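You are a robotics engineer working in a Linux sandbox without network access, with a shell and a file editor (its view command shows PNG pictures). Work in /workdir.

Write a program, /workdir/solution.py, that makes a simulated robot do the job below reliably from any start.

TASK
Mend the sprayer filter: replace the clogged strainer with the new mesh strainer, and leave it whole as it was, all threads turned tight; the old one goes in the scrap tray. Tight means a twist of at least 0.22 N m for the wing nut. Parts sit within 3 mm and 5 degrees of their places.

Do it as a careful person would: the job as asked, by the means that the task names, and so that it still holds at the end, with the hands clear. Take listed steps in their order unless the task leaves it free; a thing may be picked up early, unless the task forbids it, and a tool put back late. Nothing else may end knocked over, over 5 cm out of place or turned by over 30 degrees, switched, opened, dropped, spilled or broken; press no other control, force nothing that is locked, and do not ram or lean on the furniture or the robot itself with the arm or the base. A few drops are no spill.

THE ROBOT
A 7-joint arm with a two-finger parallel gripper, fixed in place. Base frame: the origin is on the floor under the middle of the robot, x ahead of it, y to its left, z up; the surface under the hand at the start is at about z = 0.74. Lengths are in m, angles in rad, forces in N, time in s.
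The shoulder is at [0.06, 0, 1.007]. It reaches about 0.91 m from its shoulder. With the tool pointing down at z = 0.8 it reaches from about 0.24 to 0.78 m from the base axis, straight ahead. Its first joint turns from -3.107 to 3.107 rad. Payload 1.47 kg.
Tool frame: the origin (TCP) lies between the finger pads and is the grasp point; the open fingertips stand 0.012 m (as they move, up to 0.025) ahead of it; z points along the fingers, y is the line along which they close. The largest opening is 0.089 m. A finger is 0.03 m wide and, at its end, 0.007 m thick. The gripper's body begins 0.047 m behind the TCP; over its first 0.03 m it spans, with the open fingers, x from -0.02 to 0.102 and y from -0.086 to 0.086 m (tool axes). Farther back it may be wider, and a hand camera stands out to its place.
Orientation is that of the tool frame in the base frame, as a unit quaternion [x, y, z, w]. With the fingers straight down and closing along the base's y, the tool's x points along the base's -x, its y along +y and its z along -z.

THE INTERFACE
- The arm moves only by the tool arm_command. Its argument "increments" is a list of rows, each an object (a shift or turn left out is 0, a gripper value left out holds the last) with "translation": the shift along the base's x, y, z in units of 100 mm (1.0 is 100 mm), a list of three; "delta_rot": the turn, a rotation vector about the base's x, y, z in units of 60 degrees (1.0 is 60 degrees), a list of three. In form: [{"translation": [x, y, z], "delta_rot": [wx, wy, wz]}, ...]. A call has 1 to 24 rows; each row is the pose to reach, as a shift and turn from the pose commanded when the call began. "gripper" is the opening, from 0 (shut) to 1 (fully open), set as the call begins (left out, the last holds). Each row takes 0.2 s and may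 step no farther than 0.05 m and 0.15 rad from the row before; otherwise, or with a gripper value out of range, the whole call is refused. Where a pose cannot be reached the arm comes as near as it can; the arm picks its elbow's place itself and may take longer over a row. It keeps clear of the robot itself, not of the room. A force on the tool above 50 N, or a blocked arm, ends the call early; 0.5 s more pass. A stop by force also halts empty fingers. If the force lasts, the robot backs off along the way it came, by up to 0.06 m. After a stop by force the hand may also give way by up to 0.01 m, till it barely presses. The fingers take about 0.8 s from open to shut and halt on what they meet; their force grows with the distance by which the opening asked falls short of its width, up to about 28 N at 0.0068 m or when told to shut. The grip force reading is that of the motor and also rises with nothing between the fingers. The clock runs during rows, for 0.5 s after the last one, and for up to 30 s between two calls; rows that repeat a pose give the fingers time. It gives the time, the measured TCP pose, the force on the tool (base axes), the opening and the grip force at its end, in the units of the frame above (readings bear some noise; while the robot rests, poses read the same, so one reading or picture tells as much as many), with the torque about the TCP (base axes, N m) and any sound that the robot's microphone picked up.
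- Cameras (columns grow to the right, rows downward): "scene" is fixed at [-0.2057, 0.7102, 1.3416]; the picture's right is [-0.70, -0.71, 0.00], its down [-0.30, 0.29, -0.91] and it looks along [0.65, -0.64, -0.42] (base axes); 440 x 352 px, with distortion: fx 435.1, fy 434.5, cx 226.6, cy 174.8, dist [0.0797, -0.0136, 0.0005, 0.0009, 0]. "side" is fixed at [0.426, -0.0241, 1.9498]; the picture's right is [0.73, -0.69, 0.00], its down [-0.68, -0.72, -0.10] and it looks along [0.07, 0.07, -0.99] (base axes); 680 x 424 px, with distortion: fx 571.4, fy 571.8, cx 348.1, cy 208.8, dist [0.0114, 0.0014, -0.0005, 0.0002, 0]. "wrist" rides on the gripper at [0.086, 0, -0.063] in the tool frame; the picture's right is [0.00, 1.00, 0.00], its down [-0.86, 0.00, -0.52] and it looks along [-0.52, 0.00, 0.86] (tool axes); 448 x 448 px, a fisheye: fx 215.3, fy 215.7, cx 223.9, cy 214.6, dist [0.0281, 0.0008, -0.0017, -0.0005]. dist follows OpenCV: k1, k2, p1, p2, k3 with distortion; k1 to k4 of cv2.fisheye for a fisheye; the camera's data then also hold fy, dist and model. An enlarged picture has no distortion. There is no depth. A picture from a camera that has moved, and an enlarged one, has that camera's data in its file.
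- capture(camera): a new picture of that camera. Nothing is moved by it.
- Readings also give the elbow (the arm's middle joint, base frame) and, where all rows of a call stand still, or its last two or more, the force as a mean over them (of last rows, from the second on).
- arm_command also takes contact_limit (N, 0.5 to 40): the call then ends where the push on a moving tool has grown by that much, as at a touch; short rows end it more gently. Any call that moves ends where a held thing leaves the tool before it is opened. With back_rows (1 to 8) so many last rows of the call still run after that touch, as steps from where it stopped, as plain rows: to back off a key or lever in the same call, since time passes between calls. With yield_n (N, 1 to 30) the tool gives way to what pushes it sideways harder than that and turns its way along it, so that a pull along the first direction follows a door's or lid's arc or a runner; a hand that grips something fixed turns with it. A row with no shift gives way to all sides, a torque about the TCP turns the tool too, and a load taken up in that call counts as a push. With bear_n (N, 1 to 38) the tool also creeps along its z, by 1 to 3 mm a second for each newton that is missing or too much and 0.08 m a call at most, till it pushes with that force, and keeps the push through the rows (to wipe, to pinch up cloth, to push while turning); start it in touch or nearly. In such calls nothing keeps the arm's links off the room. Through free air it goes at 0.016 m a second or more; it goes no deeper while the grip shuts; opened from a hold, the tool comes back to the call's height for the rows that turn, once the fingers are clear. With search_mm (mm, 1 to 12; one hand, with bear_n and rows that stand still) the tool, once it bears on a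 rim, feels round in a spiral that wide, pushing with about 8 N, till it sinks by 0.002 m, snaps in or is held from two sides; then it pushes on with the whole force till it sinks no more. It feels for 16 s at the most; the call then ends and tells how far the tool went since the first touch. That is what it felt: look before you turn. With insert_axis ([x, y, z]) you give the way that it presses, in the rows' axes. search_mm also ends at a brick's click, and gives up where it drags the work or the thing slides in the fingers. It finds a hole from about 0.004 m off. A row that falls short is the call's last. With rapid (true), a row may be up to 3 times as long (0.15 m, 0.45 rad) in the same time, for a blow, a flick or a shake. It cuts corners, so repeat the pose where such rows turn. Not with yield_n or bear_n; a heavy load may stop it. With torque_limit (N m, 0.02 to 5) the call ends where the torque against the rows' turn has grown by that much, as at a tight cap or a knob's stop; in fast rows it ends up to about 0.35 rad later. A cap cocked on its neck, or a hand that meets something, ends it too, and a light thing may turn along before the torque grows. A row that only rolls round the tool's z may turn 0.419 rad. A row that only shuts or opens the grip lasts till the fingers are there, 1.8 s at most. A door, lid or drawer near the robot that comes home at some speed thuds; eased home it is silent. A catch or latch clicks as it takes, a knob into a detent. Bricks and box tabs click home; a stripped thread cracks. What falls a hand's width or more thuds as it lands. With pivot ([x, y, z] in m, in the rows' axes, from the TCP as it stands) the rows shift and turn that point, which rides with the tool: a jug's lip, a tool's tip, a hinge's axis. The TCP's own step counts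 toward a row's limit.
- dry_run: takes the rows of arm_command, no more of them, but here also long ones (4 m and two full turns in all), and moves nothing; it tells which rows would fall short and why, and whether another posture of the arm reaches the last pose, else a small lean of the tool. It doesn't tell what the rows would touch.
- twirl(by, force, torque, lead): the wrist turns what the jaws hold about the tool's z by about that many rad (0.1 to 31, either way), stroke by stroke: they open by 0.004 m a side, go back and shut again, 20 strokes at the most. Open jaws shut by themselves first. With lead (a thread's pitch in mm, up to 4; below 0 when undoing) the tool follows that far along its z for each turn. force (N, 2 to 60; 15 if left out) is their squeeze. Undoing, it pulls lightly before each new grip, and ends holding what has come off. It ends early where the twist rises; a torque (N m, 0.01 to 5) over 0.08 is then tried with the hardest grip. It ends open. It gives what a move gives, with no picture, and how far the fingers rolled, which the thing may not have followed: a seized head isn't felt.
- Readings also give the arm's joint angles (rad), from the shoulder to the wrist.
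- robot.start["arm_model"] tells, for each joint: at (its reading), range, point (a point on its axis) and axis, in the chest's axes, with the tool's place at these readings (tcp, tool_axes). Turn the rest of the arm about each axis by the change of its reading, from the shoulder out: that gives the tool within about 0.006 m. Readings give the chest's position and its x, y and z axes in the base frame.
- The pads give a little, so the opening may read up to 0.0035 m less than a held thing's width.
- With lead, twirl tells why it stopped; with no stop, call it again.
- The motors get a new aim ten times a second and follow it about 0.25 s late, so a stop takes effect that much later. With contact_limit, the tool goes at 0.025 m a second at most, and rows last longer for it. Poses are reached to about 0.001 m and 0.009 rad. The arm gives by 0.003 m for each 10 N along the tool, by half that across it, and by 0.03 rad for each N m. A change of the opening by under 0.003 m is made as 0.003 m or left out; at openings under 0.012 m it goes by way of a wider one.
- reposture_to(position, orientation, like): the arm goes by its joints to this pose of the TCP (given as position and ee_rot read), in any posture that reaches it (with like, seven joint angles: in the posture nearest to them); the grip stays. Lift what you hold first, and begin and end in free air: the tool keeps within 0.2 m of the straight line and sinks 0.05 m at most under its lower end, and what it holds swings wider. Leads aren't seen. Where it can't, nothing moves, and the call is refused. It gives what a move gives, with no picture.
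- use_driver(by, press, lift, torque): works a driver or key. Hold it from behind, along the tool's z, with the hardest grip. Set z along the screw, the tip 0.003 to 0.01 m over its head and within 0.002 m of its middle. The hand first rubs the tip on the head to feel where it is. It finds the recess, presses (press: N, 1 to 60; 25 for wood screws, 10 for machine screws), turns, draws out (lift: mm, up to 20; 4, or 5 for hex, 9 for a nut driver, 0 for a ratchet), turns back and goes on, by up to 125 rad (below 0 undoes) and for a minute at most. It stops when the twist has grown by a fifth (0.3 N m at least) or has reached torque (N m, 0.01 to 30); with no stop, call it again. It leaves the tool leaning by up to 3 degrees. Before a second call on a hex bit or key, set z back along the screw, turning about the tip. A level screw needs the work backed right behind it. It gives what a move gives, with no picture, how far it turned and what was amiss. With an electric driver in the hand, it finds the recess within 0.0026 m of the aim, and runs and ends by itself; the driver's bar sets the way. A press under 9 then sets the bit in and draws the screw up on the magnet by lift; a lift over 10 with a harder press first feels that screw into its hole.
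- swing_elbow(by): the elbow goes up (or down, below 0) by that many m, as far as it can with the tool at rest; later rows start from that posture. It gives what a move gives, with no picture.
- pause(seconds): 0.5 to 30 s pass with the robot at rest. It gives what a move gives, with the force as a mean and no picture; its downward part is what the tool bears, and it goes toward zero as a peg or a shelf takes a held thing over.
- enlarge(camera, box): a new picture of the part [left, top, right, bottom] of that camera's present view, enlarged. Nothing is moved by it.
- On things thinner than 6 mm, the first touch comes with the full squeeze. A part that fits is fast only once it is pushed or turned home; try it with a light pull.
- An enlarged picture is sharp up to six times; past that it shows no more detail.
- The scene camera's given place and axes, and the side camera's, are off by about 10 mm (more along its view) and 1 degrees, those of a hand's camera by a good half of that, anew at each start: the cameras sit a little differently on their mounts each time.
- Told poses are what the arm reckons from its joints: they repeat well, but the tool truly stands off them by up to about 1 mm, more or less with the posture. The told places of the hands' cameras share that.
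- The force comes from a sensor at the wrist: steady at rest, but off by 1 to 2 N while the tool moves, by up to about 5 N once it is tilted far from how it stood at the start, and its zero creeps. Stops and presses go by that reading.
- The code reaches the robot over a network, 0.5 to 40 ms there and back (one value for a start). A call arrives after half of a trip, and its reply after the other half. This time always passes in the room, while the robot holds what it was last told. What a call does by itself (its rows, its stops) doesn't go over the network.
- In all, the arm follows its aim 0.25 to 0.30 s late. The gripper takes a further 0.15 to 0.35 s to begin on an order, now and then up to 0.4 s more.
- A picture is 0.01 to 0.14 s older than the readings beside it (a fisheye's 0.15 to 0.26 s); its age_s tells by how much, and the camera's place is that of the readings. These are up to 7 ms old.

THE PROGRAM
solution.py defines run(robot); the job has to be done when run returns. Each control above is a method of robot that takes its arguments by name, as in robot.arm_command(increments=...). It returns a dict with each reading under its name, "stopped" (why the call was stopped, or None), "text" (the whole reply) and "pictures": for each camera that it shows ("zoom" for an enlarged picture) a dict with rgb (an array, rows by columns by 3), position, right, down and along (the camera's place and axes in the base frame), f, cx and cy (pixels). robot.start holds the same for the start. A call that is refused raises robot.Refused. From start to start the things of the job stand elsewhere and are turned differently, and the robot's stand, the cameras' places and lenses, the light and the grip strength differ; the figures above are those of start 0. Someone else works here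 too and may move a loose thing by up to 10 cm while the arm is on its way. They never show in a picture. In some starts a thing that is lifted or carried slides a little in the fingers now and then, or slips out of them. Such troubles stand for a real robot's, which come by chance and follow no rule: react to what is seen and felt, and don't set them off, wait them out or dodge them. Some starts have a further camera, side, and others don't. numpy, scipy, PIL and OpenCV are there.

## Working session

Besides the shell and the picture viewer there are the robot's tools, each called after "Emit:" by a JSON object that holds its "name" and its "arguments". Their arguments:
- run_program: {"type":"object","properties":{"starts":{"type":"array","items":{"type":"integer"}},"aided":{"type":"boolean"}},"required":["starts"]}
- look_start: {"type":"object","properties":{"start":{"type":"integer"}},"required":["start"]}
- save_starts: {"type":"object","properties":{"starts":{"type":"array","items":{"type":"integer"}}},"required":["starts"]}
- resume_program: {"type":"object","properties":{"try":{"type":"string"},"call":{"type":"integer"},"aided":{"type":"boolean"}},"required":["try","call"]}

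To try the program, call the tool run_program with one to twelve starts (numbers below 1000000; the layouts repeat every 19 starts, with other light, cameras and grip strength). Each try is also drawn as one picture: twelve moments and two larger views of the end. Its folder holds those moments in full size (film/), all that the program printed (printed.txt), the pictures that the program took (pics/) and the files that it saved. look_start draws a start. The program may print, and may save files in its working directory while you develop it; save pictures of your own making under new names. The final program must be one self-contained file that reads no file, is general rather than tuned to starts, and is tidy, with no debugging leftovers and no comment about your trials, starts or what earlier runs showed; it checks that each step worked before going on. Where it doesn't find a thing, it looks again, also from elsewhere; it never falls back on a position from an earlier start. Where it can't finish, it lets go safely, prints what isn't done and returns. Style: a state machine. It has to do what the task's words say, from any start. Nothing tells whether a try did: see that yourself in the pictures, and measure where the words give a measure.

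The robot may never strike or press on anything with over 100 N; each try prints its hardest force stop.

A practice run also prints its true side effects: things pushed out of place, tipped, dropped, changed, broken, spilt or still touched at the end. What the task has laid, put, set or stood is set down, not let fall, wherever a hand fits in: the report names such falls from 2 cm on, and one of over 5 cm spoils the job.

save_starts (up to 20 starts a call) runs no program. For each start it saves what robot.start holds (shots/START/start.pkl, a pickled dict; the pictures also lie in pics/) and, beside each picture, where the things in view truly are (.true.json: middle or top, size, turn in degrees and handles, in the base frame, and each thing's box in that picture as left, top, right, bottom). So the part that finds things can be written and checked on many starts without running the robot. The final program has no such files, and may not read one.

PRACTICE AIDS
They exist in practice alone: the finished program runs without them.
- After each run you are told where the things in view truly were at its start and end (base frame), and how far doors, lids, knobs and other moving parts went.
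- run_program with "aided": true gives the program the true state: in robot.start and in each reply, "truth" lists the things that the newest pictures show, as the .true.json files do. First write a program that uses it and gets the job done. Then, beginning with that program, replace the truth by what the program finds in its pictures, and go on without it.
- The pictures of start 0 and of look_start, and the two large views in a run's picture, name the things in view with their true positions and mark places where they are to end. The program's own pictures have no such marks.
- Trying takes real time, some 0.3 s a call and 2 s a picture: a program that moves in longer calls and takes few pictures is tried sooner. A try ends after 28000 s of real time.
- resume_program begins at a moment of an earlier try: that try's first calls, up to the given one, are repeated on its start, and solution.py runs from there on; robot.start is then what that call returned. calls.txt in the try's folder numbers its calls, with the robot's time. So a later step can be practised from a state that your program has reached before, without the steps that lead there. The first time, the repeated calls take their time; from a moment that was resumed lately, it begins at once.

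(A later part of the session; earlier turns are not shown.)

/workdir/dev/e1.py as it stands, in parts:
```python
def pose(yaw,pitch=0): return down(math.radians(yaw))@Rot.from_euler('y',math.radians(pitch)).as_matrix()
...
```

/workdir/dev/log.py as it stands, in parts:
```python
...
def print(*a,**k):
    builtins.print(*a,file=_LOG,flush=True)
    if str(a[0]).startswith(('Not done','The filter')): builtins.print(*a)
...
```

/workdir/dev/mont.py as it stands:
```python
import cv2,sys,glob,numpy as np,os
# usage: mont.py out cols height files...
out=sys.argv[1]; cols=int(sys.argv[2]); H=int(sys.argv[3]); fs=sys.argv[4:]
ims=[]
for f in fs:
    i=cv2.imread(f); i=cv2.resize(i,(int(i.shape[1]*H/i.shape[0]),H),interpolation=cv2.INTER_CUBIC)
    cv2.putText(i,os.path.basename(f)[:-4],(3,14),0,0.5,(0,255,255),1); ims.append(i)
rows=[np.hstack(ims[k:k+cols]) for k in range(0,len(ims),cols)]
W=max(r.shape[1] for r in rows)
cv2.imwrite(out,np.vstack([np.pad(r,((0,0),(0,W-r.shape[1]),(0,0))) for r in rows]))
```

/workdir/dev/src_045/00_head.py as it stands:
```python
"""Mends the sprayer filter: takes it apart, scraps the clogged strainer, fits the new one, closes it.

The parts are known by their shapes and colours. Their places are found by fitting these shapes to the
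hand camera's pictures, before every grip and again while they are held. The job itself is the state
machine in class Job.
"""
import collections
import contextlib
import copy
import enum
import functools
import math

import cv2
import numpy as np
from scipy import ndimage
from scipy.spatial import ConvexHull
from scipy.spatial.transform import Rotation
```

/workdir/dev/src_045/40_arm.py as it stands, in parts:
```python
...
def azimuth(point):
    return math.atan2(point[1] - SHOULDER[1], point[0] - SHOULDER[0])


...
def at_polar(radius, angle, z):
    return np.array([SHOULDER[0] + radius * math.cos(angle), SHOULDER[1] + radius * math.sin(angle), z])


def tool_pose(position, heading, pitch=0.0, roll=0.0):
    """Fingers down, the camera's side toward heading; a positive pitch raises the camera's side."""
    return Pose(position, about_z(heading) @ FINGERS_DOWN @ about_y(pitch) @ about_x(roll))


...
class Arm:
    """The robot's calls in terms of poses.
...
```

View /workdir/runs/047_start3005/film.png

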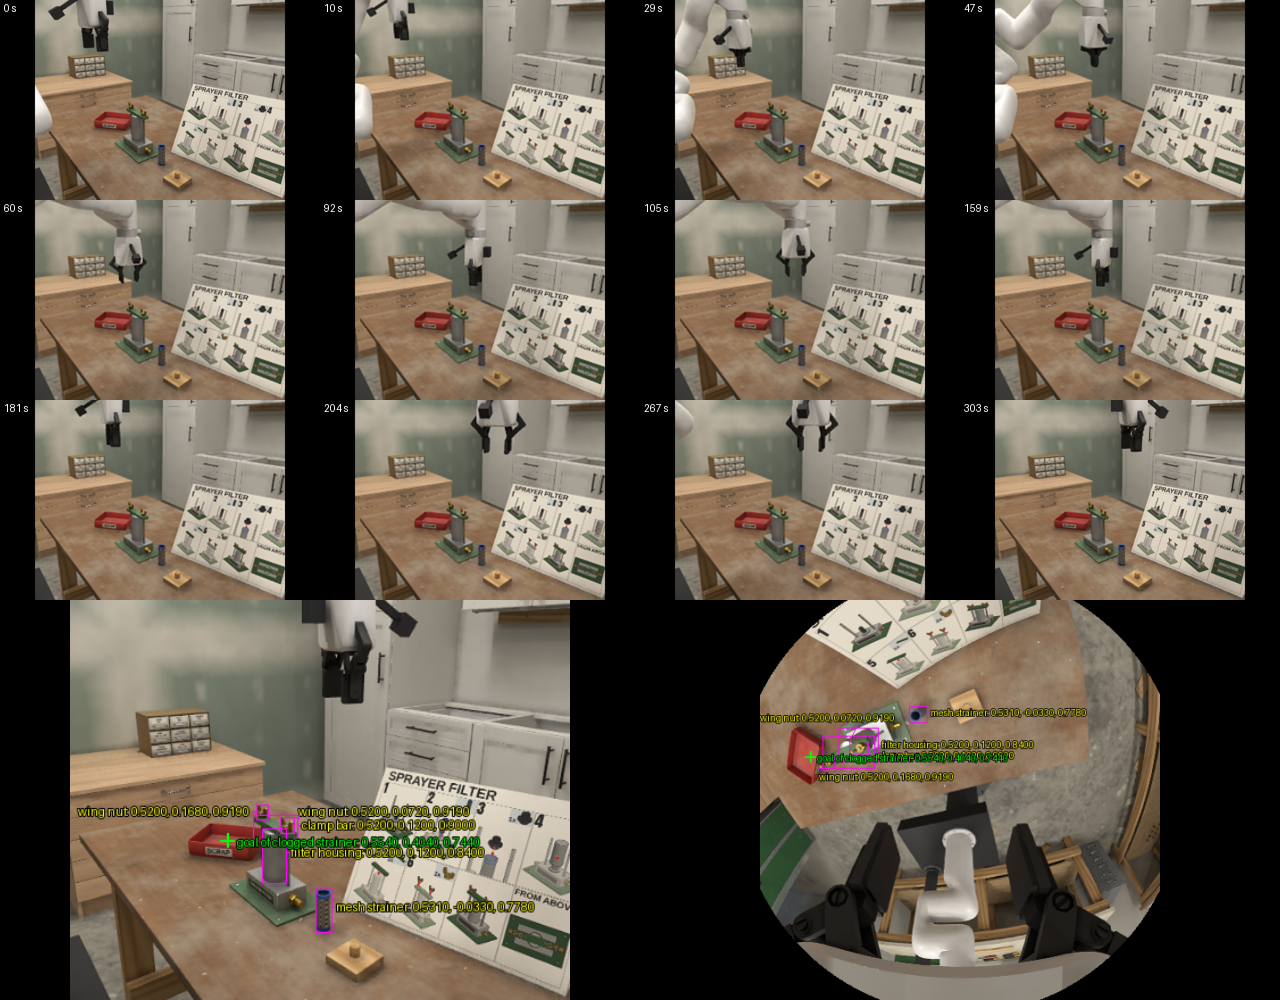

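```bash
cd /workdir; P=runs/047_start3005/pics; python3 dev/mont.py dev/m3005.png 4 330 $P/026_zoom.png $P/029_zoom.png $P/032_zoom.png $P/036_zoom.png $P/054_zoom.png $P/070_zoom.png $P/075_zoom.png $P/080_zoom.png $P/084_zoom.png $P/087_zoom.png $P/091_zoom.png $P/095_zoom.png; ls dev | tr '\n' ' '
```

```text
a.png base.py build.sh cal.pkl cal2.pkl drop.py drop2.py drop3.py drop4.py e1.py e2.py e3.py e4.py e5.py e6.py e7.py e8.py e9.py ed.py el.py ev.sh final_041.py final_047.py geo.py log.py m3005.png maps mont.py mount0.pkl pic.py runview.py s.png show.sh smoke.py src_023 src_026 src_029 src_030 src_035 src_038 src_040 src_043 src_045 t1.py t10.py t11.py t12.py t13.py t14.py t15.py t16.py t17.py t18.py t19.py t2.py t20.py t21.py t22.py t23.py t24.py t25.py t26.py t27.py t28.py t29.py t3.py t30.py t4.py t5.py t6.py t7.py t8.py t9.py tw.sh w.png x1.py 
```

View /workdir/dev/m3005.png

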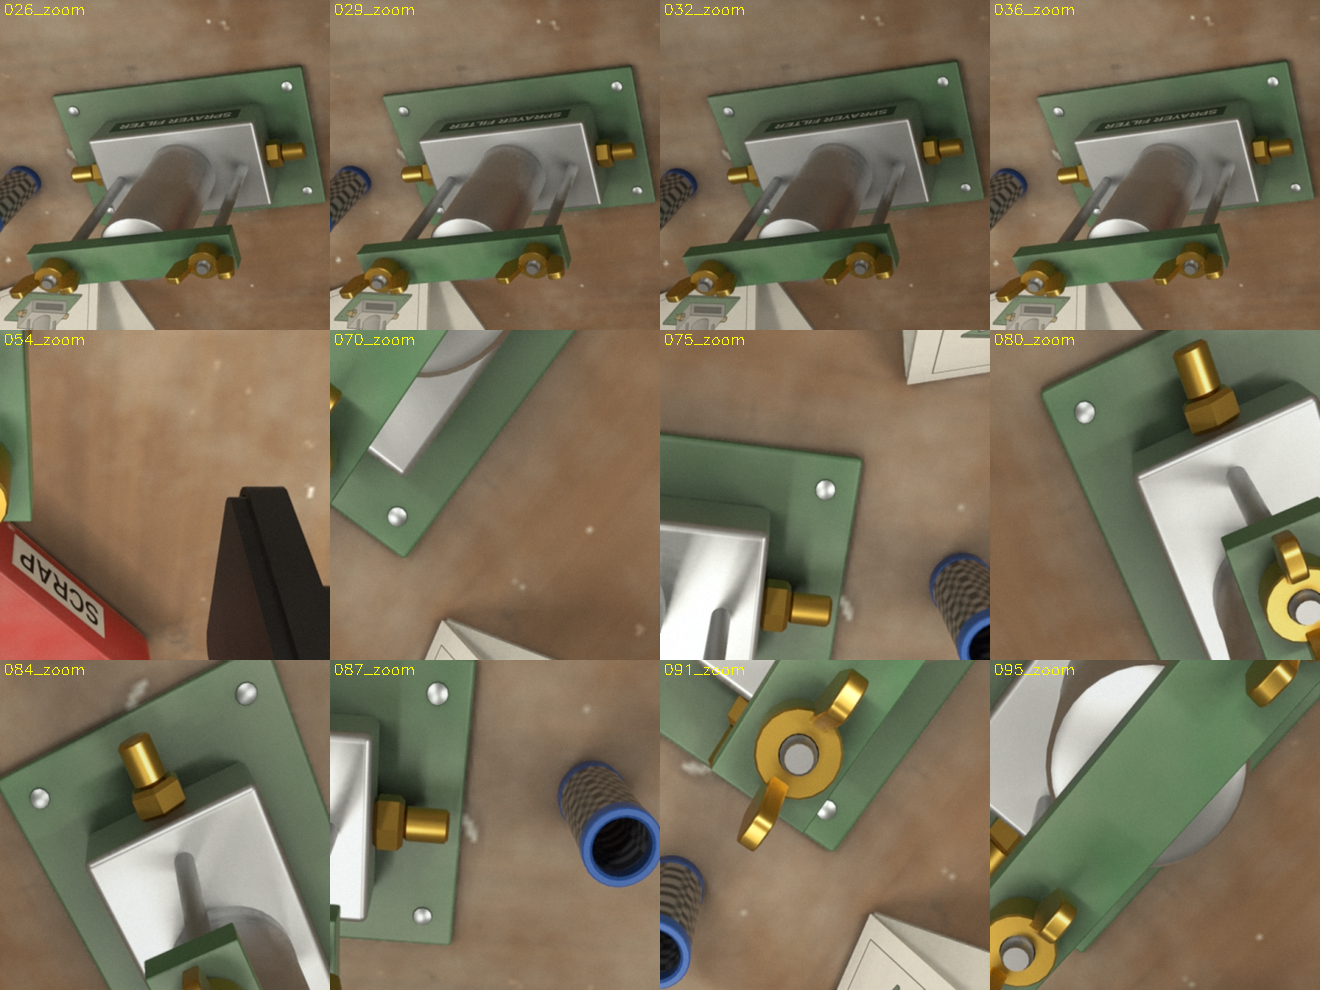

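```bash
cd /workdir; cat src/30_view.py
```

```text
# ---------------------------------------------------------------- pictures and edge fitting


class Calibration:
    """The hand camera's true pose in its told frame, and the table's colour as it sees it."""

    def __init__(self):
        self.mount = Pose()
        self.wood = np.zeros(3)


class View:
    """One picture, its camera's told pose, and the (shape, pose) that may stand in front of things."""

    def __init__(self, picture, told, calibration, covers=()):
        self.rgb = np.asarray(picture["rgb"], np.float32)
        self.size = np.array(self.rgb.shape[1::-1])
        self.told, self.calibration = told, calibration
        self.focal = np.array([picture["f"], picture.get("fy", picture["f"])], float)
        self.centre = np.array([picture["cx"], picture["cy"]], float)
        self.fisheye = picture["dist"] if picture.get("model") == "fisheye" else None
        self.covers = list(covers)
        self.tones = cv2.GaussianBlur(16 * np.sqrt(self.rgb + 4), (0, 0), 0.7)

    @property
    def camera(self):
        return self.told @ self.calibration.mount

    def seen_from(self, frame):
        """The same picture with its camera and covers told in another frame."""
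        view = copy.copy(self)
        view.told = frame.inverse() @ self.told
        view.covers = [(shape, frame.inverse() @ pose) for shape, pose in self.covers]
        return view

    def coarse(self, point, step):
        """The picture shrunk, if need be, till so many metres at a point are three pixels."""
        scale = 3 * np.linalg.norm(point - self.camera.p) / (step * self.focal[0])
        if self.fisheye is not None or scale >= 1:
            return self
        rgb = cv2.resize(self.rgb, None, fx=scale, fy=scale, interpolation=cv2.INTER_AREA)
        picture = dict(zip(("f", "fy", "cx", "cy"), scale * np.array([*self.focal, *self.centre])), rgb=rgb)
        return View(picture, self.told, self.calibration, self.covers)

    def reaches(self, point, error):
        """Shrinking search widths (pixels) for edges that may be off by so many metres at a point."""
        widest = max(5.0, error * self.focal[0] / np.linalg.norm(point - self.camera.p))
        return [round(reach) for reach in np.geomspace(widest, 3, 4)]

    def project(self, points, mount=None):
        local = (self.told @ (mount or self.calibration.mount)).inverse()(points)
        if self.fisheye is None:
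            flat = local[..., :2] / np.maximum(local[..., 2:], 1e-3)
        else:
            aside = np.hypot(local[..., 0], local[..., 1])[..., None] + 1e-9
            angle = np.minimum(np.arctan2(aside, local[..., 2:]), 1.5)
            flat = local[..., :2] / aside * angle * np.polyval([*self.fisheye[::-1], 1], angle ** 2)
        return flat * self.focal + self.centre - 0.5

    def ground(self, pixel, z):
        """Where a pixel's ray comes down to height z; far off if it does not."""
        flat = (np.asarray(pixel) + 0.5 - self.centre) / self.focal
        if self.fisheye is not None:
            bent = angle = np.linalg.norm(flat)
            for _ in range(4):
                angle = bent / np.polyval([*self.fisheye[::-1], 1], angle ** 2)
            flat = unit(flat) * math.tan(min(angle, 1.5))
        ray = self.camera.R @ [*flat, 1.0]
        return self.camera.p + ray * (z - self.camera.p[2]) / min(ray[2], -1e-3)

    def inside(self, pixels, margin=0):
        inside = ((pixels >= margin) & (pixels <= self.size - 1 - margin)).all(axis=-1)
        if self.fisheye is not None:
            inside &= np.linalg.norm((pixels - self.centre) / self.focal, axis=-1) < 1.11
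        return inside

    def cells(self, pixels):
        """Row and column indices of the nearest pixels."""
        whole = np.clip(np.rint(pixels), 0, self.size - 1).astype(int)
        return whole[..., 1], whole[..., 0]

    def silhouette(self, shape, pose, grow=0):
        mask = np.zeros(self.rgb.shape[:2], np.uint8)
        for solid in shape.solids:
            corners = np.clip(self.project(pose(solid.corners)), -3000, 3000)
            cv2.fillConvexPoly(mask, cv2.convexHull(np.rint(corners).astype(np.int32)), 1)
        return cv2.dilate(mask, np.ones((2 * grow + 1, 2 * grow + 1), np.uint8)) > 0

    def unobstructed(self):
        columns, rows = np.meshgrid(*(np.arange(n) for n in self.size))
        mask = self.inside(np.dstack([columns, rows]), 1)
        for shape, pose in self.covers:
            mask &= ~self.silhouette(shape, pose, 3)
        return mask

    def chroma(self):
        """Red against green, blue against green, and brightness, all as logarithms."""
        red, green, blue = np.log(cv2.GaussianBlur(self.rgb, (0, 0), 0.9) + 6).transpose(2, 0, 1)
        return np.dstack([red - green, blue - green, (red + green + blue) / 3])

    def colours(self):
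        """Masks of the colours that matter. They are judged against the table's, which undoes any cast."""
        red, blue, light = (self.chroma - self.calibration.wood).transpose(2, 0, 1)
        warm, purple = (red - blue) / 2, red + blue
        grey = (warm < -0.09) & (np.abs(purple) < 0.12)
        masks = {"wood": (warm > -0.095) & (warm < 0.17) & (purple > -0.04) & (purple < 0.08) & (light > -1.1),
                 "green": (red < -0.15) & (purple < -0.12) & (blue > -0.3),
                 "red": (red > 0.22) & (blue > 0.0),
                 "blue": (blue > 0.28) & (red < -0.1),
                 "brass": (blue < -0.25) & (purple < -0.22) & (red > -0.22),
                 "black": (grey & (light < -0.2)) | ((light < -1.25) & (np.abs(purple) < 0.2)),
                 "steel": grey & (light > -0.45),
                 "beige": (warm < -0.035) & (warm > -0.2) & (purple < -0.02) & (purple > -0.14) & (light > -0.7)}
        return {name: mask & self.unobstructed for name, mask in masks.items()}

    def edge_maps(self):
        """For eight directions of the normal: how surely an edge runs within two pixels."""
        across, down = (cv2.Sobel(self.tones, cv2.CV_32F, *order) / 8 for order in ((1, 0), (0, 1)))
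        slopes = np.array([np.linalg.norm(across * math.cos(a) + down * math.sin(a), axis=2)
                           for a in np.arange(8) * math.pi / 8])
        sure = trust(slopes) * (slopes / (slopes.max(axis=0) + 1e-6)) ** 4
        return np.array([cv2.blur(cv2.dilate(layer, np.ones((3, 3), np.uint8)), (3, 3)) for layer in sure])

    def edge_pixels(self, points, tangents, mount=None):
        """Pixels of edge points, and the edges' normals in the picture."""
        pixels = self.project(points, mount)
        along = unit(self.project(points + 1e-4 * tangents, mount) - pixels)
        return pixels, along[:, ::-1] * [-1, 1]

    def steps(self, pixels, normals, reach, keep=4):
        """Offsets and strengths of the strongest colour steps across each edge, within reach pixels."""
        offsets = np.arange(-reach - 1, reach + 1.25, 0.5)
        profile = 0
        for aside in (-1.5, 0, 1.5):
            spots = (pixels + aside * normals[:, ::-1] * [1, -1])[:, None] + offsets[:, None] * normals[:, None]
            profile = profile + cv2.remap(self.tones, spots.astype(np.float32), None, cv2.INTER_LINEAR,
                                          borderMode=cv2.BORDER_REPLICATE) / 3
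        slope = np.linalg.norm(2 * ndimage.gaussian_filter1d(profile, 1.2, axis=1, order=1), axis=2)
        before, here, after = slope[:, :-2], slope[:, 1:-1], slope[:, 2:]
        peaks = np.where((here > before) & (here >= after), here, 0)
        exact = offsets[1:-1] + 0.25 * (before - after) / np.minimum(before - 2 * here + after, -1e-6)
        best = np.argsort(-peaks, axis=1)[:, :keep]
        strength = np.take_along_axis(peaks, best, axis=1)
        return np.where(strength > 0, np.take_along_axis(exact, best, axis=1), 0), strength


def trust(strength):
    """How surely a colour step of this strength is an edge and not grain."""
    return strength ** 3 / (strength ** 3 + 5.0 ** 3)


def table_colour(view, centre):
    """The median chroma of the warm-coloured table round a point."""
    reach = np.linspace(-0.3, 0.3, 60)
    pixels = view.project(centre + np.array([(x, y, 0) for x in reach for y in reach]))
    cells = view.cells(pixels[view.inside(pixels)])
    samples = view.chroma[cells][view.unobstructed[cells]]
    red, blue = samples[:, 0], samples[:, 1]
    warm = samples[(red - blue > 0.27) & (np.abs(red + blue) < 0.2)]
    return np.median(warm if len(warm) > 0.15 * len(samples) else samples, axis=0)


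class Fit:
    """A fitted pose, the camera's mount, and the share of the shape's outline that the pictures bear out."""

    def __init__(self, pose, mount, support):
        self.pose, self.mount, self.support = pose, mount, support
        self.quality = support


def fit_shape(shape, pose, views, freedom, reaches=(10, 5, 3), mount_freedom=None, covers=(), pivot=np.zeros(3)):
    """Moves the shape till its edges lie on the pictures' edges.

    freedom holds the likely errors of the pose: three shifts and three turns about the pivot (own frame).
    With mount_freedom the camera's mount is fitted too.
    """
    scale = np.array([*freedom, *(np.zeros(6) if mount_freedom is None else mount_freedom)], float)
    free = np.flatnonzero(scale > 0)
    mount0 = views[0].calibration.mount

    def unpack(x):
        step = np.zeros(12)
        step[free] = x * scale[free]
        return (pose @ Pose(pivot)).nudged(step[:6]) @ Pose(-pivot), mount0.nudged(step[6:])

    x, support = np.zeros(len(free)), 0.0
    for reach in reaches:
        here, mount = unpack(x)
        rows, offsets, strengths = [], [], []
        nearby = [unpack(x + 0.01 * row) for row in np.eye(len(x))]
        for view in views:
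            points, tangents = shape.outline(here, (view.told @ mount).p, [*view.covers, *covers])
            pixels, normals = view.edge_pixels(here(points), tangents @ here.R.T, mount)
            seen = view.inside(pixels, 3)
            if seen.sum() < 5:
                continue
            points, pixels, normals = points[seen], pixels[seen], normals[seen]
            columns = [((view.project(there(points), other) - pixels) * normals).sum(axis=1) / 0.01
                       for there, other in nearby]
            offset, strength = view.steps(pixels, normals, reach)
            rows.append(np.column_stack(columns))
            offsets.append(offset)
            strengths.append(strength)
        if not rows:
            return Fit(here, mount, 0.0)
        rows, offsets, strengths = np.vstack(rows), np.vstack(offsets), np.vstack(strengths)
        sure = trust(strengths)
        merit = sure * np.sqrt(strengths / (strengths.max(axis=1, keepdims=True) + 1e-9))
        step = np.zeros(len(x))
        for blur in np.geomspace(reach / 2, max(0.7, reach / 6), 8):
            misses = offsets - (rows @ step)[:, None]
            weights = merit * np.exp(-0.5 * (misses / blur) ** 2)
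            weights /= weights.sum(axis=1, keepdims=True) + 0.25
            weights /= 6 * blur ** 2
            normal = rows.T @ (rows * weights.sum(axis=1)[:, None]) + np.eye(len(x))
            step += np.linalg.solve(normal, rows.T @ (weights * misses).sum(axis=1) - x - step)
        x += step
        misses = offsets - (rows @ step)[:, None]
        support = float((sure * np.exp(-0.5 * (misses / 1.5) ** 2)).max(axis=1).mean())
    return Fit(*unpack(x), support)
```

```bash
cd /workdir; sed -n 1,46p runs/047_start3005/calls.txt | cut -c1-200; cat dev/runview.py; cat src/35_search.py
```

```text
1 1.8 s arm_command
2 2.8 s pause
3 2.8 s capture
4 5.1 s arm_command
5 6.1 s pause
6 6.2 s capture
7 6.9 s arm_command
8 7.9 s pause
9 7.9 s capture
10 8.7 s arm_command
11 9.7 s pause
12 9.7 s capture
13 10.4 s arm_command
14 11.4 s pause
15 11.5 s capture
16 12.2 s arm_command
17 13.2 s pause
18 13.2 s capture
19 14.3 s arm_command
20 15.1 s arm_command
21 16.1 s pause
22 16.1 s enlarge
23 16.8 s arm_command
24 17.9 s pause
25 17.9 s enlarge
26 18.6 s arm_command
27 19.6 s pause
28 19.6 s enlarge
29 20.4 s arm_command
30 21.4 s pause
31 21.4 s enlarge
32 22.8 s arm_command
33 24.5 s arm_command
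34 29.2 s arm_command
35 34.0 s arm_command
36 38.7 s arm_command
37 39.9 s arm_command
38 41.7 s arm_command
39 42.7 s arm_command
40 46.6 s arm_command
41 49.8 s reposture_to
42 54.4 s arm_command
43 56.2 s arm_command
44 57.2 s pause
45 57.2 s enlarge
46 59.9 s arm_command
exec(open('/workdir/dev/geo.py').read())
import re
sys.path.insert(0,'/workdir/dev')
from pic import pics
def calib(run):
    L=[x for x in open(f'/workdir/runs/{run}/log.txt') if 'FILTER' in x][-1]
    n=[float(v) for v in re.findall(r'-?\d+\.\d*',L)]
    cal=Calibration(); cal.mount=Pose(np.array(n[6:9])/1000,turn(np.radians(n[9:12])))
    v=wview(sorted(glob.glob(f'/workdir/runs/{run}/pics/*wrist.png'))[0],cal)
    cal.wood=table_colour(v,np.array([*v.tool.p[:2],0.74]))
    return cal,Pose(np.array(n[:3])/1000,about_z(math.radians(n[3])))
def events(run,pat,count):
    P=pics(run)
    for i,(x,f) in enumerate(P):
        if re.search(pat,x):
            fs=[]
            for y,f in P[:i+1][::-1]:
                if f not in fs: fs.append(f)
                if len(fs)==count: break
            w=[float(m.group(1)) for y,_ in P[:i] for m in [re.search(r' w(\d+\.\d)',y)] if m][-1]
            yield x,fs[::-1],round(w/1000,3)
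def posed(x,kind):
    n=[float(v) for v in re.findall(r'-?\d+\.\d*',x)]
    p=np.array(n[:3])/1000
    if 'mid' in x:
        z=unit(np.array(n[5:8])/1000-p)
        R=righting(z,0).T
        return Pose(p,R)
    return Pose(p,about_z(math.radians(n[3]))@about_x(math.radians(n[4])))
# ---------------------------------------------------------------- searching for things

FAINT, SEEN, SURE = 0.33, 0.4, 0.5
PADS = np.array([0, 0, 0.018])


def thinned(*columns, count=70):
    picks = np.unique(np.linspace(0, len(columns[0]) - 1, count).astype(int)) if len(columns[0]) else []
    return [column[picks] for column in columns]


def grid(xs, ys, zs):
    return np.array([(x, y, z) for x in xs for y in ys for z in zs], float)


def colour_match(shape, pose, view, shifts=np.zeros((1, 3)), covers=()):
    """For each shift: how many of the shape's painted points show their colour, and how many show at all."""
    points, colours = shape.skin(pose, view.camera.p, covers)
    pixels = view.project(pose(points) + shifts[:, None])
    rows, columns = view.cells(pixels)
    seen = view.unobstructed[rows, columns] & view.inside(pixels)
    matches = np.zeros(len(shifts))
    for colour in set(colours):
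        matches += (view.colours[colour][rows, columns] & seen & (colours == colour)).sum(axis=1)
    return matches, seen.sum(axis=1)


def colour_share(shape, pose, views, covers=()):
    """How much of the shape's paint shows its colour; a half if next to none of it is in sight."""
    matches, seen = np.sum([colour_match(shape, pose, view, covers=covers) for view in views], axis=0)
    return float((matches[0] + 1.5) / (seen[0] + 3))


def likeness(shape, pose, view, shifts):
    """A quick score, by edges and colour, of the shape standing at each shift from the pose."""
    points, tangents = thinned(*shape.outline(pose, view.camera.p))
    _, normals = view.edge_pixels(pose(points), tangents @ pose.R.T)
    directions = np.rint(np.arctan2(normals[:, 1], normals[:, 0]) / (math.pi / 8)).astype(int) % 8
    pixels = view.project(pose(points) + shifts[:, None])
    rows, columns = view.cells(pixels)
    seen = view.unobstructed[rows, columns] & view.inside(pixels)
    edges = np.where(seen, view.edge_maps[directions, rows, columns], 0.15).mean(axis=1)
    matches, seen = colour_match(shape, pose, view, shifts)
    return edges * (0.25 + (matches + 2) / (seen + 5))


def likeliest(shape, poses, views, shifts, count):
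    """The best few of the poses, each at its best shift."""
    ranked = []
    for pose in poses:
        scores = sum(likeness(shape, pose, view, shifts) for view in views)
        ranked.append((scores.max(), pose.shifted(shifts[scores.argmax()])))
    return [pose for _, pose in sorted(ranked, key=lambda entry: -entry[0])[:count]]


def blobs(view, mask, area, z):
    """The middles, at height z, of the patches in a mask that are about as large as the given area."""
    mask = cv2.morphologyEx(mask.astype(np.uint8), cv2.MORPH_CLOSE, np.ones((3, 3), np.uint8))
    _, _, sizes, centres = cv2.connectedComponentsWithStats(mask)
    for size, centre in zip(sizes[1:, cv2.CC_STAT_AREA], centres[1:]):
        point = view.ground(centre, z)
        expected = area * (view.focal[0] / np.linalg.norm(point - view.camera.p)) ** 2
        if max(4, 0.12 * expected) < size < 6 * expected:
            yield point, centre


class Kind:
    """A sort of thing: its shape, the ways it can rest, and the colour patches that give it away.

    patches are the middles of those patches (mm, own frame), area their size (mm²), period the turn about
    its own axis after which it looks the same (0 for round things), and tilts those it can rest at (degrees).
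    """

    def __init__(self, name, shape, colour, patches, area, period, tilts=(0,)):
        self.name, self.shape, self.colour, self.period = name, shape, colour, period
        self.patches, self.area = np.array(patches) * MM, area * MM ** 2
        self.tilts = np.radians(tilts)
        self.height = shape.corners[:, 2].max()
        self.middle = UP * self.height / 2
        self.size = np.ptp(shape.corners, axis=0).max()

    def resting(self, rotation, level):
        """The pose so turned, with its middle over the origin and its lowest corner at the level."""
        return Pose([*-(rotation @ self.middle)[:2], level - (self.shape.corners @ rotation[2]).min()], rotation)

    def nearest_tilt(self, pose):
        return self.tilts[np.abs(self.tilts - pose.tilt).argmin()]

    def settled(self, pose, tilt, level):
        """The pose rocked to a tilt and set on a level."""
        rotation = righting(pose.R[:, 2], tilt) @ pose.R
        return Pose([*pose.p[:2], self.resting(rotation, level).p[2]], rotation)

    def attitudes(self):
        step = 0.13 if self.size > 0.11 else 0.22
        for tilt in self.tilts:
            span = 2 * math.pi if math.sin(tilt) > 0.1 else self.period
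            yield from (about_z(yaw) @ about_x(tilt) for yaw in np.arange(0, span + 1e-6, step))


def guesses(kind, view, centre, level):
    """The likeliest resting poses of a thing that has one of its patches at a pixel."""
    reach = np.linspace(-1, 1, 9) * min(0.2 * kind.size, 1.3 * math.sqrt(kind.area))
    rests = [kind.resting(rotation, level) for rotation in kind.attitudes()]
    poses = [rest.shifted(view.ground(centre, patch[2]) - patch) for rest in rests for patch in rest(kind.patches)]
    return likeliest(kind.shape, poses, [view], grid(reach, reach, [0]), 4)


def spins(kind, pose, span):
    """The pose turned about its own axis by up to span, unless the thing is round or the fingers square it."""
    angles = np.arange(-span, span + 0.01, 0.125) if kind.shape is NUT else [0]
    return [pose @ Pose(R=about_z(angle)) for angle in angles]


def aligned(kind, pose, view, span):
    """The likeliest of those turns, within a few millimetres of the pose."""
    steps = np.array([-2, 0, 2]) * MM
    coarse = view.coarse(pose(kind.middle), 2 * MM)
    turned, = likeliest(kind.shape, spins(kind, pose, span), [coarse], grid(steps, steps, steps), 1)
    return Pose(pose.p, turned.R)


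def share_in_sight(shape, pose, views, covers):
    """How much of a shape's outline is not behind the covers."""
    visible, whole = (sum(len(shape.outline(pose, view.camera.p, hiding)[0]) for view in views)
                      for hiding in (covers, ()))
    return visible / max(whole, 1)


def rated(fit, shape, views, covers=()):
    """The fit with a quality that also counts its colour, and how much of it there is to be seen."""
    colour = min(1.0, 0.2 + colour_share(shape, fit.pose, views, covers) / 0.7)
    fit.quality = fit.support * colour * min(1.0, 2 * share_in_sight(shape, fit.pose, views, covers))
    return fit


def refine(kind, pose, views, error=0.0, loose=False, covers=()):
    """Fits a thing from a guess, turning it about its middle. A loose fit frees its height and tilt too."""
    turns = 0.15 if kind.period or abs(pose.R[2, 2]) < 0.95 else 0.0
    freedom = [0.006, 0.006, 0.004 if loose else 0.0004, *[0.15 if loose else 0.0] * 2, turns]
    reaches = views[0].reaches(pose(kind.middle), error) if error else (6, 3, 2)
    fit = fit_shape(kind.shape, pose, views, freedom, reaches, covers=covers, pivot=kind.middle)
    return rated(fit, kind.shape, views, covers)


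def best_of(fits):
    return max(filter(None, fits), key=lambda fit: fit.quality, default=None)


def search(kind, views, level, remoteness, credible=lambda fit: True, covers=(), field=None):
    """The first sure fit of a thing resting at a level, or else the best faint one.

    Patches of its colour are tried in the order of their remoteness, and not at all if that is over 1.
    field tells which pixels of a view may belong to a patch.
    """
    height = level + kind.patches[:, 2].mean()
    masks = [view.colours[kind.colour] & (field(view) if field else True) for view in views]
    patches = [(remoteness(point), view, centre)
               for view, mask in zip(views, masks) for point, centre in blobs(view, mask, kind.area, height)]
    best = None
    for _, view, centre in sorted((patch for patch in patches if patch[0] < 1), key=lambda patch: patch[0])[:20]:
        fits = [refine(kind, pose, views, covers=covers) for pose in guesses(kind, view, centre, level)]
        best = best_of([best, *(fit for fit in fits if fit.quality > FAINT and credible(fit))])
        if best and best.quality > SURE:
            break
    return best


def around(centre, radius):
    """A remoteness that grows to 1 at a radius from a centre."""
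    return lambda point: np.linalg.norm((point - centre)[:2]) / radius


def right_way_round(kind, fit, views, covers):
    """The fit, made anew if it has the housing's ends mixed up.

    The bore is a dull grey. The closed end mirrors the lamps when it stands, and the warm table when it lies.
    """
    if kind.shape is not HOUSING:
        return fit
    turned, votes = fit.pose @ kind.reversal, 0.0
    for sign, end in ((1, fit.pose), (-1, turned)):
        spots = end(np.vstack([circle(radius, kind.height / MM) for radius in (6, 11, 16)]))
        for view in views:
            cells = view.cells(view.project(spots))
            red, blue, light = (view.chroma[cells] - view.calibration.wood).T
            facing = unit(view.camera.p - spots.mean(axis=0)) @ end.R[:, 2]
            if facing > 0.1 and view.unobstructed[cells].all():
                votes += sign * facing * np.median(light + 0.1 if end.tilt < 0.6 else red - blue + 0.24)
    return fit if votes >= 0 else refine(kind, turned, views, 4 * MM, True, covers)


def examine(kind, pose, views, covers):
    """Settles from close-ups how a thing rests that is known to be about at a pose."""
    middle = pose(kind.middle)
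    level = pose(kind.shape.corners)[:, 2].min()
    rests = [kind.resting(rotation, level).shifted(middle * [1, 1, 0]) for rotation in kind.attitudes()]
    steps = np.arange(-7, 8) if kind.shape is HOUSING else np.arange(-3, 4)
    coarse = [view.coarse(middle, 2.5 * MM) for view in views]
    poses = [pose, *likeliest(kind.shape, rests, coarse, grid(3 * steps, 3 * steps, [-4, 0, 4]) * MM, 5)]
    views = [view.coarse(middle, kind.size / 45) for view in views]
    fit = best_of(refine(kind, guess, views, 4 * MM, True, covers) for guess in poses)
    return right_way_round(kind, fit, views, covers)


def in_hand(kind, hold, view):
    """Fits a held part (tool frame) where it should be, or else wherever it has slid or swung to."""
    swung = [Pose(PADS, about_y(pitch)) @ pose.shifted(-PADS)
             for pose in spins(kind, hold, 0.5)[::2] for pitch in np.linspace(-0.6, 0.6, 15)]
    shifts = grid(np.arange(-12, 13, 2), [0], np.arange(-6, 37, 2)) * MM
    poses = [aligned(kind, hold, view, 0.5), *likeliest(kind.shape, swung, [view.coarse(PADS, 2 * MM)], shifts, 5)]
    freedom = [0.004, 0.0003, 0.004, 0.005, 0.08, 0.1 if kind.shape is NUT else 0]
    reaches = view.reaches(PADS, 3 * MM)
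    firm, *others = (rated(fit_shape(kind.shape, pose, [view], freedom, reaches, pivot=pose.inverse()(PADS)),
                           kind.shape, [view]) for pose in poses)
    moved = best_of(others)
    return moved if moved.quality > firm.quality + 0.06 else firm
```

```bash
cd /workdir; sed -n 1,75p src/60_job.py; cat runs/047_start3005/pics/026_zoom.json; cat src/37_kinds.py | head -150
```

```text
# ---------------------------------------------------------------- the job

PITCH = 1.25 * MM
THREAD_TOP = 173.5 * MM
TIGHT = 0.38
NUT_OPENING = 0.05
NUT_HOLD = Pose(UP * WING_NUT.top.along, FINGERS_DOWN)
SURVEY_VIEWS = [(0.36, 0, 1.2, 2.7), (0.45, 0.6, 1.2, 2.2), (0.58, 0.45, 1.12, 0.9),
                (0.5, 0, 1.2, 0), (0.58, -0.45, 1.12, -0.9), (0.45, -0.6, 1.2, -2.2)]
CALIBRATION_VIEWS = [(0.04, -0.7), (0.04, 2.3), (-0.04, 3.8), (-0.04, 0.8)]
MOUNT_FREEDOM = [0.006] * 3 + [0.01] * 3
LOOKING_HEIGHT = 0.31

State = enum.Enum("State", "SURVEY CALIBRATE MAP CHOOSE UNSCREW PICK PARK SCRAP FIT RUN_DOWN TIGHTEN "
                           "RECOVER SEEK INSPECT GIVE_UP LEAVE DONE")


class Job:
    """The state machine. Each state is the method of its name, and returns the next state.

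    part is the part in work and errand the state that it is bound for. While it is carried, hold is its
    pose in the tool frame, and square tells that it sits there truly enough to be fitted.
    """

    def __init__(self, robot):
        self.arm = Arm(robot)
        self.scene = Scene()
        self.part = self.errand = self.hold = None
        self.square = self.tight = False
        self.reason = None
        self.tries = collections.Counter()

    @property
    def hand(self):
        return Hand(self.arm.aim, self.hold, self.arm.width)

    def run(self):
        state = State.SURVEY
        while state is not State.DONE:
            try:
                state = getattr(self, state.name.lower())()
            except (Slipped, Surprise, Stuck, self.arm.robot.Refused) as trouble:
                state = self.after(state, trouble)

    def after(self, state, trouble):
        """The state that deals with a trouble met in another."""
        if self.reason:
            return State.LEAVE if state is State.GIVE_UP else State.DONE
        if isinstance(trouble, (Slipped, Surprise)):
            return State.RECOVER if isinstance(trouble, Slipped) else State.SEEK
        self.reason = str(trouble)
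        return State.GIVE_UP

    def attempt(self, step, limit):
        """Counts a try at a step with the present part."""
        self.tries[step, self.part] += 1
        if self.tries[step, self.part] > limit:
            raise Stuck(f"could not {step} the {self.part.kind.name}")

    # ---- getting to know the bench

    def survey(self):
        """Finds the filter and takes pictures of the table from all round it."""
        arm = self.arm
        under = np.array([*arm.pose.p[:2], TABLE])
        view = arm.view(arm.lens)
        arm.calibration.wood = table_colour(view, under)
        fit = search(FILTER, [view], TABLE, around(under, 1.5))
        arm.unwind()
        for angle in (0, 0.7, -0.7, 1.4, -1.4):
            if fit is None:
                arm.follow(arc(arm.aim, tool_pose(at_polar(0.4, angle, 1.2), angle + 2.7)))
                fit = search(FILTER, [arm.photo()], TABLE, around(under, 1.5))
        if fit is None:
            raise Stuck("the filter is nowhere to be seen")
{"position": [0.2967, 0.2983, 1.258], "right": [0.1315, 0.9912, -0.0168], "down": [0.851, -0.1041, 0.5148], "along": [0.5085, -0.0819, -0.8572], "f": 921.7, "cx": 498.8, "cy": 306.6, "age_s": 0.237}# ---------------------------------------------------------------- the kinds of things


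class Grip:
    """How a part is taken (mm): how far along it, and how wide it is there.

    For a standing part, along is the TCP's place. For a lying one it is the place that the pads meet, and
    depth how far under the part's axis they reach.
    """

    def __init__(self, along, width, depth=0):
        self.along, self.width, self.depth = along * MM, width * MM, depth * MM


class PartKind(Kind):
    """A kind of loose part, its grips from the top and from the side, and the tilt from which it rights itself."""

    def __init__(self, *kind, top, side, steady, reversible=False):
        super().__init__(*kind)
        self.top, self.side, self.steady, self.reversible = top, side, steady, reversible
        self.reversal = Pose(UP * self.height, about_x(math.pi))


STRAINER_HANDLING = {"top": Grip(84, 28), "side": Grip(54, 27, 12), "steady": 0.15, "reversible": True}
FILTER = Kind("filter", CLOSED_FILTER, "green", [(0, 0, 30)], 9000, math.pi)
SCRAP_TRAY = Kind("scrap tray", TRAY, "red", [(0, 0, 25)], 22000, math.pi)
MESH_STRAINER = PartKind("mesh strainer", NEW_STRAINER, "blue", [(0, 0, 73), (0, 0, 3)], 400, 0, (0, 90),
                         **STRAINER_HANDLING)
CLOGGED_STRAINER = PartKind("clogged strainer", OLD_STRAINER, "beige", [(0, 0, 73), (0, 0, 38)], 900, 0, (0, 90),
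                            **STRAINER_HANDLING)
STRAINER_STOPPER = PartKind("stopper", STOPPER, "black", [(0, 0, 14)], 700, 0, (0, 51, 116, 180),
                            top=Grip(38, 17.8), side=Grip(9.5, 30, 11), steady=0.4)
FILTER_HOUSING = PartKind("housing", HOUSING, "steel", [(0, 0, 107), (0, 0, 54)], 1700, 0, (0, 90, 180),
                          top=Grip(98, 50.7), side=Grip(80, 50.7, 15), steady=0.15)
CLAMP_BAR = PartKind("clamp bar", BAR, "green", [(0, 0, 10)], 3300, math.pi, (0, 90),
                     top=Grip(26.8, 26), side=Grip(6, 12, -4), steady=0.9, reversible=True)
WING_NUT = PartKind("wing nut", NUT, "brass", [(0, 0, 12)], 520, math.pi, (0, 90, 117),
                    top=Grip(27.5, 18.5), side=Grip(20, 39.5, 8), steady=0.55)
```

```bash
cd /workdir; cat dev/geo.py; cat src/40_arm.py; for f in 026 029 032 036 054; do cat runs/047_start3005/pics/${f}_zoom.json; echo; done
```

```text
import json,glob,sys,pickle,time,os
for f in sorted(glob.glob('/workdir/src/*.py')): exec(compile(open(f).read(),f,'exec'))
np.set_printoptions(precision=4,suppress=True,linewidth=170)
def load(f):
    j=json.load(open(f[:-4]+'.json')); j['rgb']=cv2.imread(f)[:,:,::-1].copy(); return j
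EYE=Pose([0.086,0,-0.063],np.array([[0,1,0],[-0.8572,0,-0.515],[-0.515,0,0.8572]]).T)
def wview(f,cal,w=0.089):
    j=load(f); v=View(j,Pose(j['position'],np.column_stack([j[k] for k in ('right','down','along')])),cal); v.tool=v.told@EYE.inverse(); v.covers=[(finger_shape(w),v.tool)]; return v
def truth(s):
    s%=19
    th={}
    for c in ('side','scene','wrist'):
        for f in glob.glob(f'/workdir/shots/{s}/pics/000_{c}.true.json'):
            for t in json.load(open(f))['things']: th.setdefault(t['name'],{}).update(t)
    P=lambda t:Pose([*t.get('centre',t.get('top'))[:2],0.74],about_z(math.radians(t['yaw'])))
    out={k:P(t) for k,t in th.items()}
    t=th['mesh strainer']
    if t['centre'][2]<0.76:
        R=about_z(math.radians(t['yaw']))@about_y(math.pi/2); out['mesh strainer']=Pose(np.array(t['centre'])-R[:,2]*0.038,R)
    return out
def draw(view,items,scale=2,covers=()):
    im=cv2.resize(view.rgb[:,:,::-1].astype(np.uint8),None,fx=scale,fy=scale,interpolation=cv2.INTER_CUBIC)
    for shape,pose in items:
        pts,_=shape.outline(pose,view.camera.p,[*view.covers,*covers])
        for u,v in view.project(pose(pts)):
            if abs(u)<2000 and abs(v)<2000: cv2.circle(im,(int((u+0.5)*scale*16-8),int((v+0.5)*scale*16-8)),12,(255,0,255),-1,cv2.LINE_AA,4)
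    return im
def sheet(ims,cols,out='/workdir/dev/a.png'):
    H=max(i.shape[0] for i in ims); W=max(i.shape[1] for i in ims)
    ims=[np.pad(i,((0,H-i.shape[0]),(0,W-i.shape[1]),(0,0))) for i in ims]
    ims+=[ims[0]*0]*(-len(ims)%cols)
    cv2.imwrite(out,np.vstack([np.hstack(ims[k:k+cols]) for k in range(0,len(ims),cols)]))
# ---------------------------------------------------------------- the arm

SHOULDER = np.array([0.06, 0.0, 1.007])
FULL_OPENING = 0.0888
FINGERS_DOWN = np.diag([1.0, -1.0, -1.0])
UPPER_ARM, FOREARM = 0.298, 0.351
WRIST_RANGE = 2.8


def azimuth(point):
    return math.atan2(point[1] - SHOULDER[1], point[0] - SHOULDER[0])


def radius_of(points):
    return np.linalg.norm((np.asarray(points) - SHOULDER)[..., :2], axis=-1)


def at_polar(radius, angle, z):
    return np.array([SHOULDER[0] + radius * math.cos(angle), SHOULDER[1] + radius * math.sin(angle), z])


def tool_pose(position, heading, pitch=0.0, roll=0.0):
    """Fingers down, the camera's side toward heading; a positive pitch raises the camera's side."""
    return Pose(position, about_z(heading) @ FINGERS_DOWN @ about_y(pitch) @ about_x(roll))


def swing_of(tool):
    """How far the wrist is rolled from the middle of its range."""
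    return wrap(tool.yaw - azimuth(tool.p))


def lean_of(tool):
    return math.pi - tool.tilt


def in_reach(tool, spare=0.012):
    """Whether the arm gets to a tool pose with its elbow up, and its wrist neither flipped nor wound up."""
    axis = tool.R[:, 2]
    forearm = flange = tool.p - 0.247 * axis - SHOULDER
    for _ in range(3):
        offset = unit(forearm - (forearm @ axis) * axis)
        wrist = flange - 0.076 * offset
        span = np.linalg.norm(wrist)
        if not 0.16 < span < UPPER_ARM + FOREARM - spare:
            return False
        bend = math.acos((span ** 2 + FOREARM ** 2 - UPPER_ARM ** 2) / (2 * span * FOREARM))
        forearm = turn(unit(np.cross(UP, wrist)) * (bend + 0.22)) @ wrist / span
    bent_down = np.cross(forearm, axis) @ unit(np.cross(UP, wrist))
    return bent_down > 0.05 and radius_of(tool.p) > 0.22 and angle_between(offset, tool.R[:, 0]) <= WRIST_RANGE


def arc(start, goal):
    """Tool poses from start to goal, round the shoulder and within the wrist's range. Long turns are made upright."""
    def coordinates(tool):
        _, pitch, roll = Rotation.from_matrix(tool.R @ FINGERS_DOWN).as_euler("ZYX")
        return np.array([radius_of(tool.p), azimuth(tool.p), tool.p[2], swing_of(tool), -pitch, roll])

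    def leg(first, last):
        change = last - first
        length = math.hypot(change[0], change[1] * max(first[0], last[0]), change[2])
        count = math.ceil(max(length / 0.035, (abs(change[1] + change[3]) + np.abs(change[4:]).sum()) / 0.14, 1))
        return [tool_pose(at_polar(*c[:3]), c[1] + c[3], c[4], c[5]) for c in np.linspace(first, last, count + 1)[1:]]

    ends = [coordinates(start), coordinates(goal)]
    far = abs(ends[1][3] - ends[0][3]) > 0.3
    upright = [np.array([min(end[0], 0.65), *end[1:4], 0, 0]) for end in ends if far and np.abs(end[4:]).sum() > 0.25]
    stations = [ends[0], *upright, ends[1]]
    return [tool for first, last in zip(stations, stations[1:]) for tool in leg(first, last)]


def line(start, goal, step=0.035):
    """Tool poses along the straight way from start to goal."""
    change = np.concatenate([goal.p - start.p, Rotation.from_matrix(goal.R @ start.R.T).as_rotvec()])
    count = math.ceil(max(np.linalg.norm(change[:3]) / step, np.linalg.norm(change[3:]) / 0.145, 1))
    return [start.nudged(change * k / count) for k in range(1, count + 1)]


def rows_for(start, poses):
    return [{"translation": ((pose.p - start.p) / 0.1).tolist(),
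             "delta_rot": (Rotation.from_matrix(pose.R @ start.R.T).as_rotvec() / (math.pi / 3)).tolist()}
            for pose in poses]


class Slipped(Exception):
    """The held part has left the fingers."""


class Arm:
    """The robot's calls in terms of poses.

    aim is the commanded tool pose, pose the measured one, and load the width of what is being carried.
    contorted tells that the elbow has wandered aside or the wrist has flipped.
    """

    def __init__(self, robot):
        self.robot = robot
        self.calibration = Calibration()
        self.load = None
        self.note(robot.start)
        self.aim = self.pose
        self.lens = robot.start["pictures"].get("wrist") or robot.capture(camera="wrist")["pictures"]["wrist"]
        axes = Rotation.from_matrix(np.column_stack([self.lens[key] for key in ("right", "down", "along")]))
        self.eye = self.pose.inverse() @ Pose(self.lens["position"], axes.as_matrix())

    def note(self, reply):
        self.pose = Pose(reply["position"], Rotation.from_quat(reply["ee_rot"]).as_matrix())
        self.force = np.array(reply.get("mean force", reply["force"]), float)
        self.torque = np.array(reply["torque"], float)
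        self.width = reply["grip_width"]
        self.contorted = abs(reply["joint angles"][2]) > 0.8 or reply["joint angles"][5] < 0
        self.stopped = reply.get("stopped") or next((key for key in reply if key.startswith("out of reach")), None)
        self.resting = False
        if self.stopped:
            self.aim = self.pose
        if self.load and (self.width < self.load - 5 * MM or "left" in (self.stopped or "")):
            self.load = None
            raise Slipped

    def follow(self, poses, **options):
        """Goes through the poses; tells whether it got to the last without a stop."""
        for first in range(0, len(poses), 21):
            batch = poses[first:first + 21]
            rows = rows_for(self.aim, batch)
            self.aim = batch[-1]
            self.note(self.robot.arm_command(increments=rows, **options))
            if self.stopped:
                return False
        return True

    def move(self, goal, step=0.035, **options):
        return self.follow(line(self.aim, goal, step), **options)

    def shift(self, shift, step=0.035, **options):
        return self.move(self.aim.shifted(shift), step, **options)

    def roll(self, angle, rise=0.0, step=0.395, **options):
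        """Rolls the upright tool about its axis, anticlockwise from above, by less than a full turn."""
        count = math.ceil(abs(angle) / step)
        rows = [{"translation": [0, 0, rise * k / count / 0.1], "delta_rot": [0, 0, angle * k / count / (math.pi / 3)]}
                for k in range(1, count + 1)]
        self.aim = self.aim.nudged(np.array([0, 0, rise, 0, 0, angle]))
        self.note(self.robot.arm_command(increments=rows, **options))
        return not self.stopped

    def settle(self, goal):
        """Goes to a goal in free air, and takes out any drift between the aim and the measured pose."""
        if apart(self.aim, goal, 0.2 * MM, 0.003):
            self.move(goal)
        if not self.stopped and apart(self.pose, goal, 1.3 * MM, 0.013):
            self.aim = self.pose
            self.move(goal)

    def grip(self, opening):
        self.load = None
        self.follow([self.aim], gripper=float(np.clip(opening / FULL_OPENING, 0, 1)))

    def rest(self):
        if not self.resting:
            self.note(self.robot.pause(seconds=0.5))
            self.resting = True

    def unwind(self):
        """Lifts the hand high and, if the joints find a way, goes to the posture with the elbow up."""
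        angle = azimuth(self.aim.p)
        goal = tool_pose(at_polar(0.45, angle, 1.2), angle)
        if self.aim.p[2] < 1.1:
            self.shift((1.12 - self.aim.p[2]) * UP)
        like = [angle, 0.0, 0.0, 1.4, 0.0, 1.8, 0.0]
        quaternion = Rotation.from_matrix(goal.R).as_quat().tolist()
        with contextlib.suppress(self.robot.Refused):
            reply = self.robot.reposture_to(position=goal.p.tolist(), orientation=quaternion, like=like)
            self.aim = goal
            self.note(reply)

    def view(self, picture):
        fingers = finger_shape(round(self.width, 3)), self.pose
        return View(picture, self.pose @ self.eye, self.calibration, [fingers])

    def photo(self):
        self.rest()
        return self.view(self.robot.capture(camera="wrist")["pictures"]["wrist"])

    def close_up(self, points, margin=1.25):
        """An enlarged picture of the given points."""
        self.rest()
        wide = self.view(self.lens)
        pixels = wide.project(points)
        low, high = pixels.min(axis=0), pixels.max(axis=0)
        half = np.clip((high - low).max() / 2 * margin, 38, 125)
        centre = np.clip((low + high) / 2, half + 20, wide.size - half - 20)
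        box = [int(v) for v in (*(centre - half), *(centre + half))]
        return self.view(self.robot.enlarge(camera="wrist", box=box)["pictures"]["zoom"])
{"position": [0.2967, 0.2983, 1.258], "right": [0.1315, 0.9912, -0.0168], "down": [0.851, -0.1041, 0.5148], "along": [0.5085, -0.0819, -0.8572], "f": 921.7, "cx": 498.8, "cy": 306.6, "age_s": 0.237}
{"position": [0.2967, 0.2983, 1.2581], "right": [0.1315, 0.9912, -0.0168], "down": [0.851, -0.1041, 0.5148], "along": [0.5085, -0.0819, -0.8572], "f": 921.7, "cx": 498.8, "cy": 306.6, "age_s": 0.232}
{"position": [0.3022, 0.296, 1.2503], "right": [0.1571, 0.9873, -0.0243], "down": [0.8509, -0.1228, 0.5107], "along": [0.5013, -0.1008, -0.8594], "f": 922.8, "cx": 477.2, "cy": 299.1, "age_s": 0.228}
{"position": [0.3022, 0.296, 1.2503], "right": [0.1571, 0.9873, -0.0241], "down": [0.8509, -0.1229, 0.5107], "along": [0.5013, -0.1007, -0.8594], "f": 922.8, "cx": 477.2, "cy": 299.1, "age_s": 0.234}
{"position": [0.5016, 0.0606, 1.0394], "right": [-0.9999, 0.0121, 0.0008], "down": [0.0108, 0.8555, 0.5177], "along": [0.0056, 0.5177, -0.8555], "f": 1037.4, "cx": 89.7, "cy": 52.4, "age_s": 0.236}
```

```bash
cd /workdir; for d in runs/0[2-4]*_start*; do if [ -f $d/calls.txt ]; then h=$(head -3 $d/calls.txt | awk '{print $4}' | tr '\n' ' '); echo "$h $d"; fi; done | grep -v '^reposture_to' | head -60; echo; ls runs | wc -l
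cat > dev/probe.py <<'E'
def run(robot):
    arm = Arm(robot)
    print("start", np.round(arm.pose.p, 3), "yaw", round(arm.pose.yaw, 2), robot.start["joint angles"], robot.start["elbow"])
    angle = azimuth(arm.aim.p)
    goal = tool_pose(at_polar(0.45, angle, 1.2), angle)
    like = [angle, 0.0, 0.0, 1.4, 0.0, 1.8, 0.0]
    try:
        reply = robot.reposture_to(position=goal.p.tolist(), orientation=Rotation.from_matrix(goal.R).as_quat().tolist(), like=like)
        print("ok", reply["joint angles"], reply["t"])
    except robot.Refused as e:
        print("refused:", e)
E
dev/build.sh src/00_head.py src/10_geometry.py src/20_shapes.py src/30_view.py src/40_arm.py dev/probe.py
```

```text
arm_command pause capture  runs/047_start3005

272
736 solution.py
```

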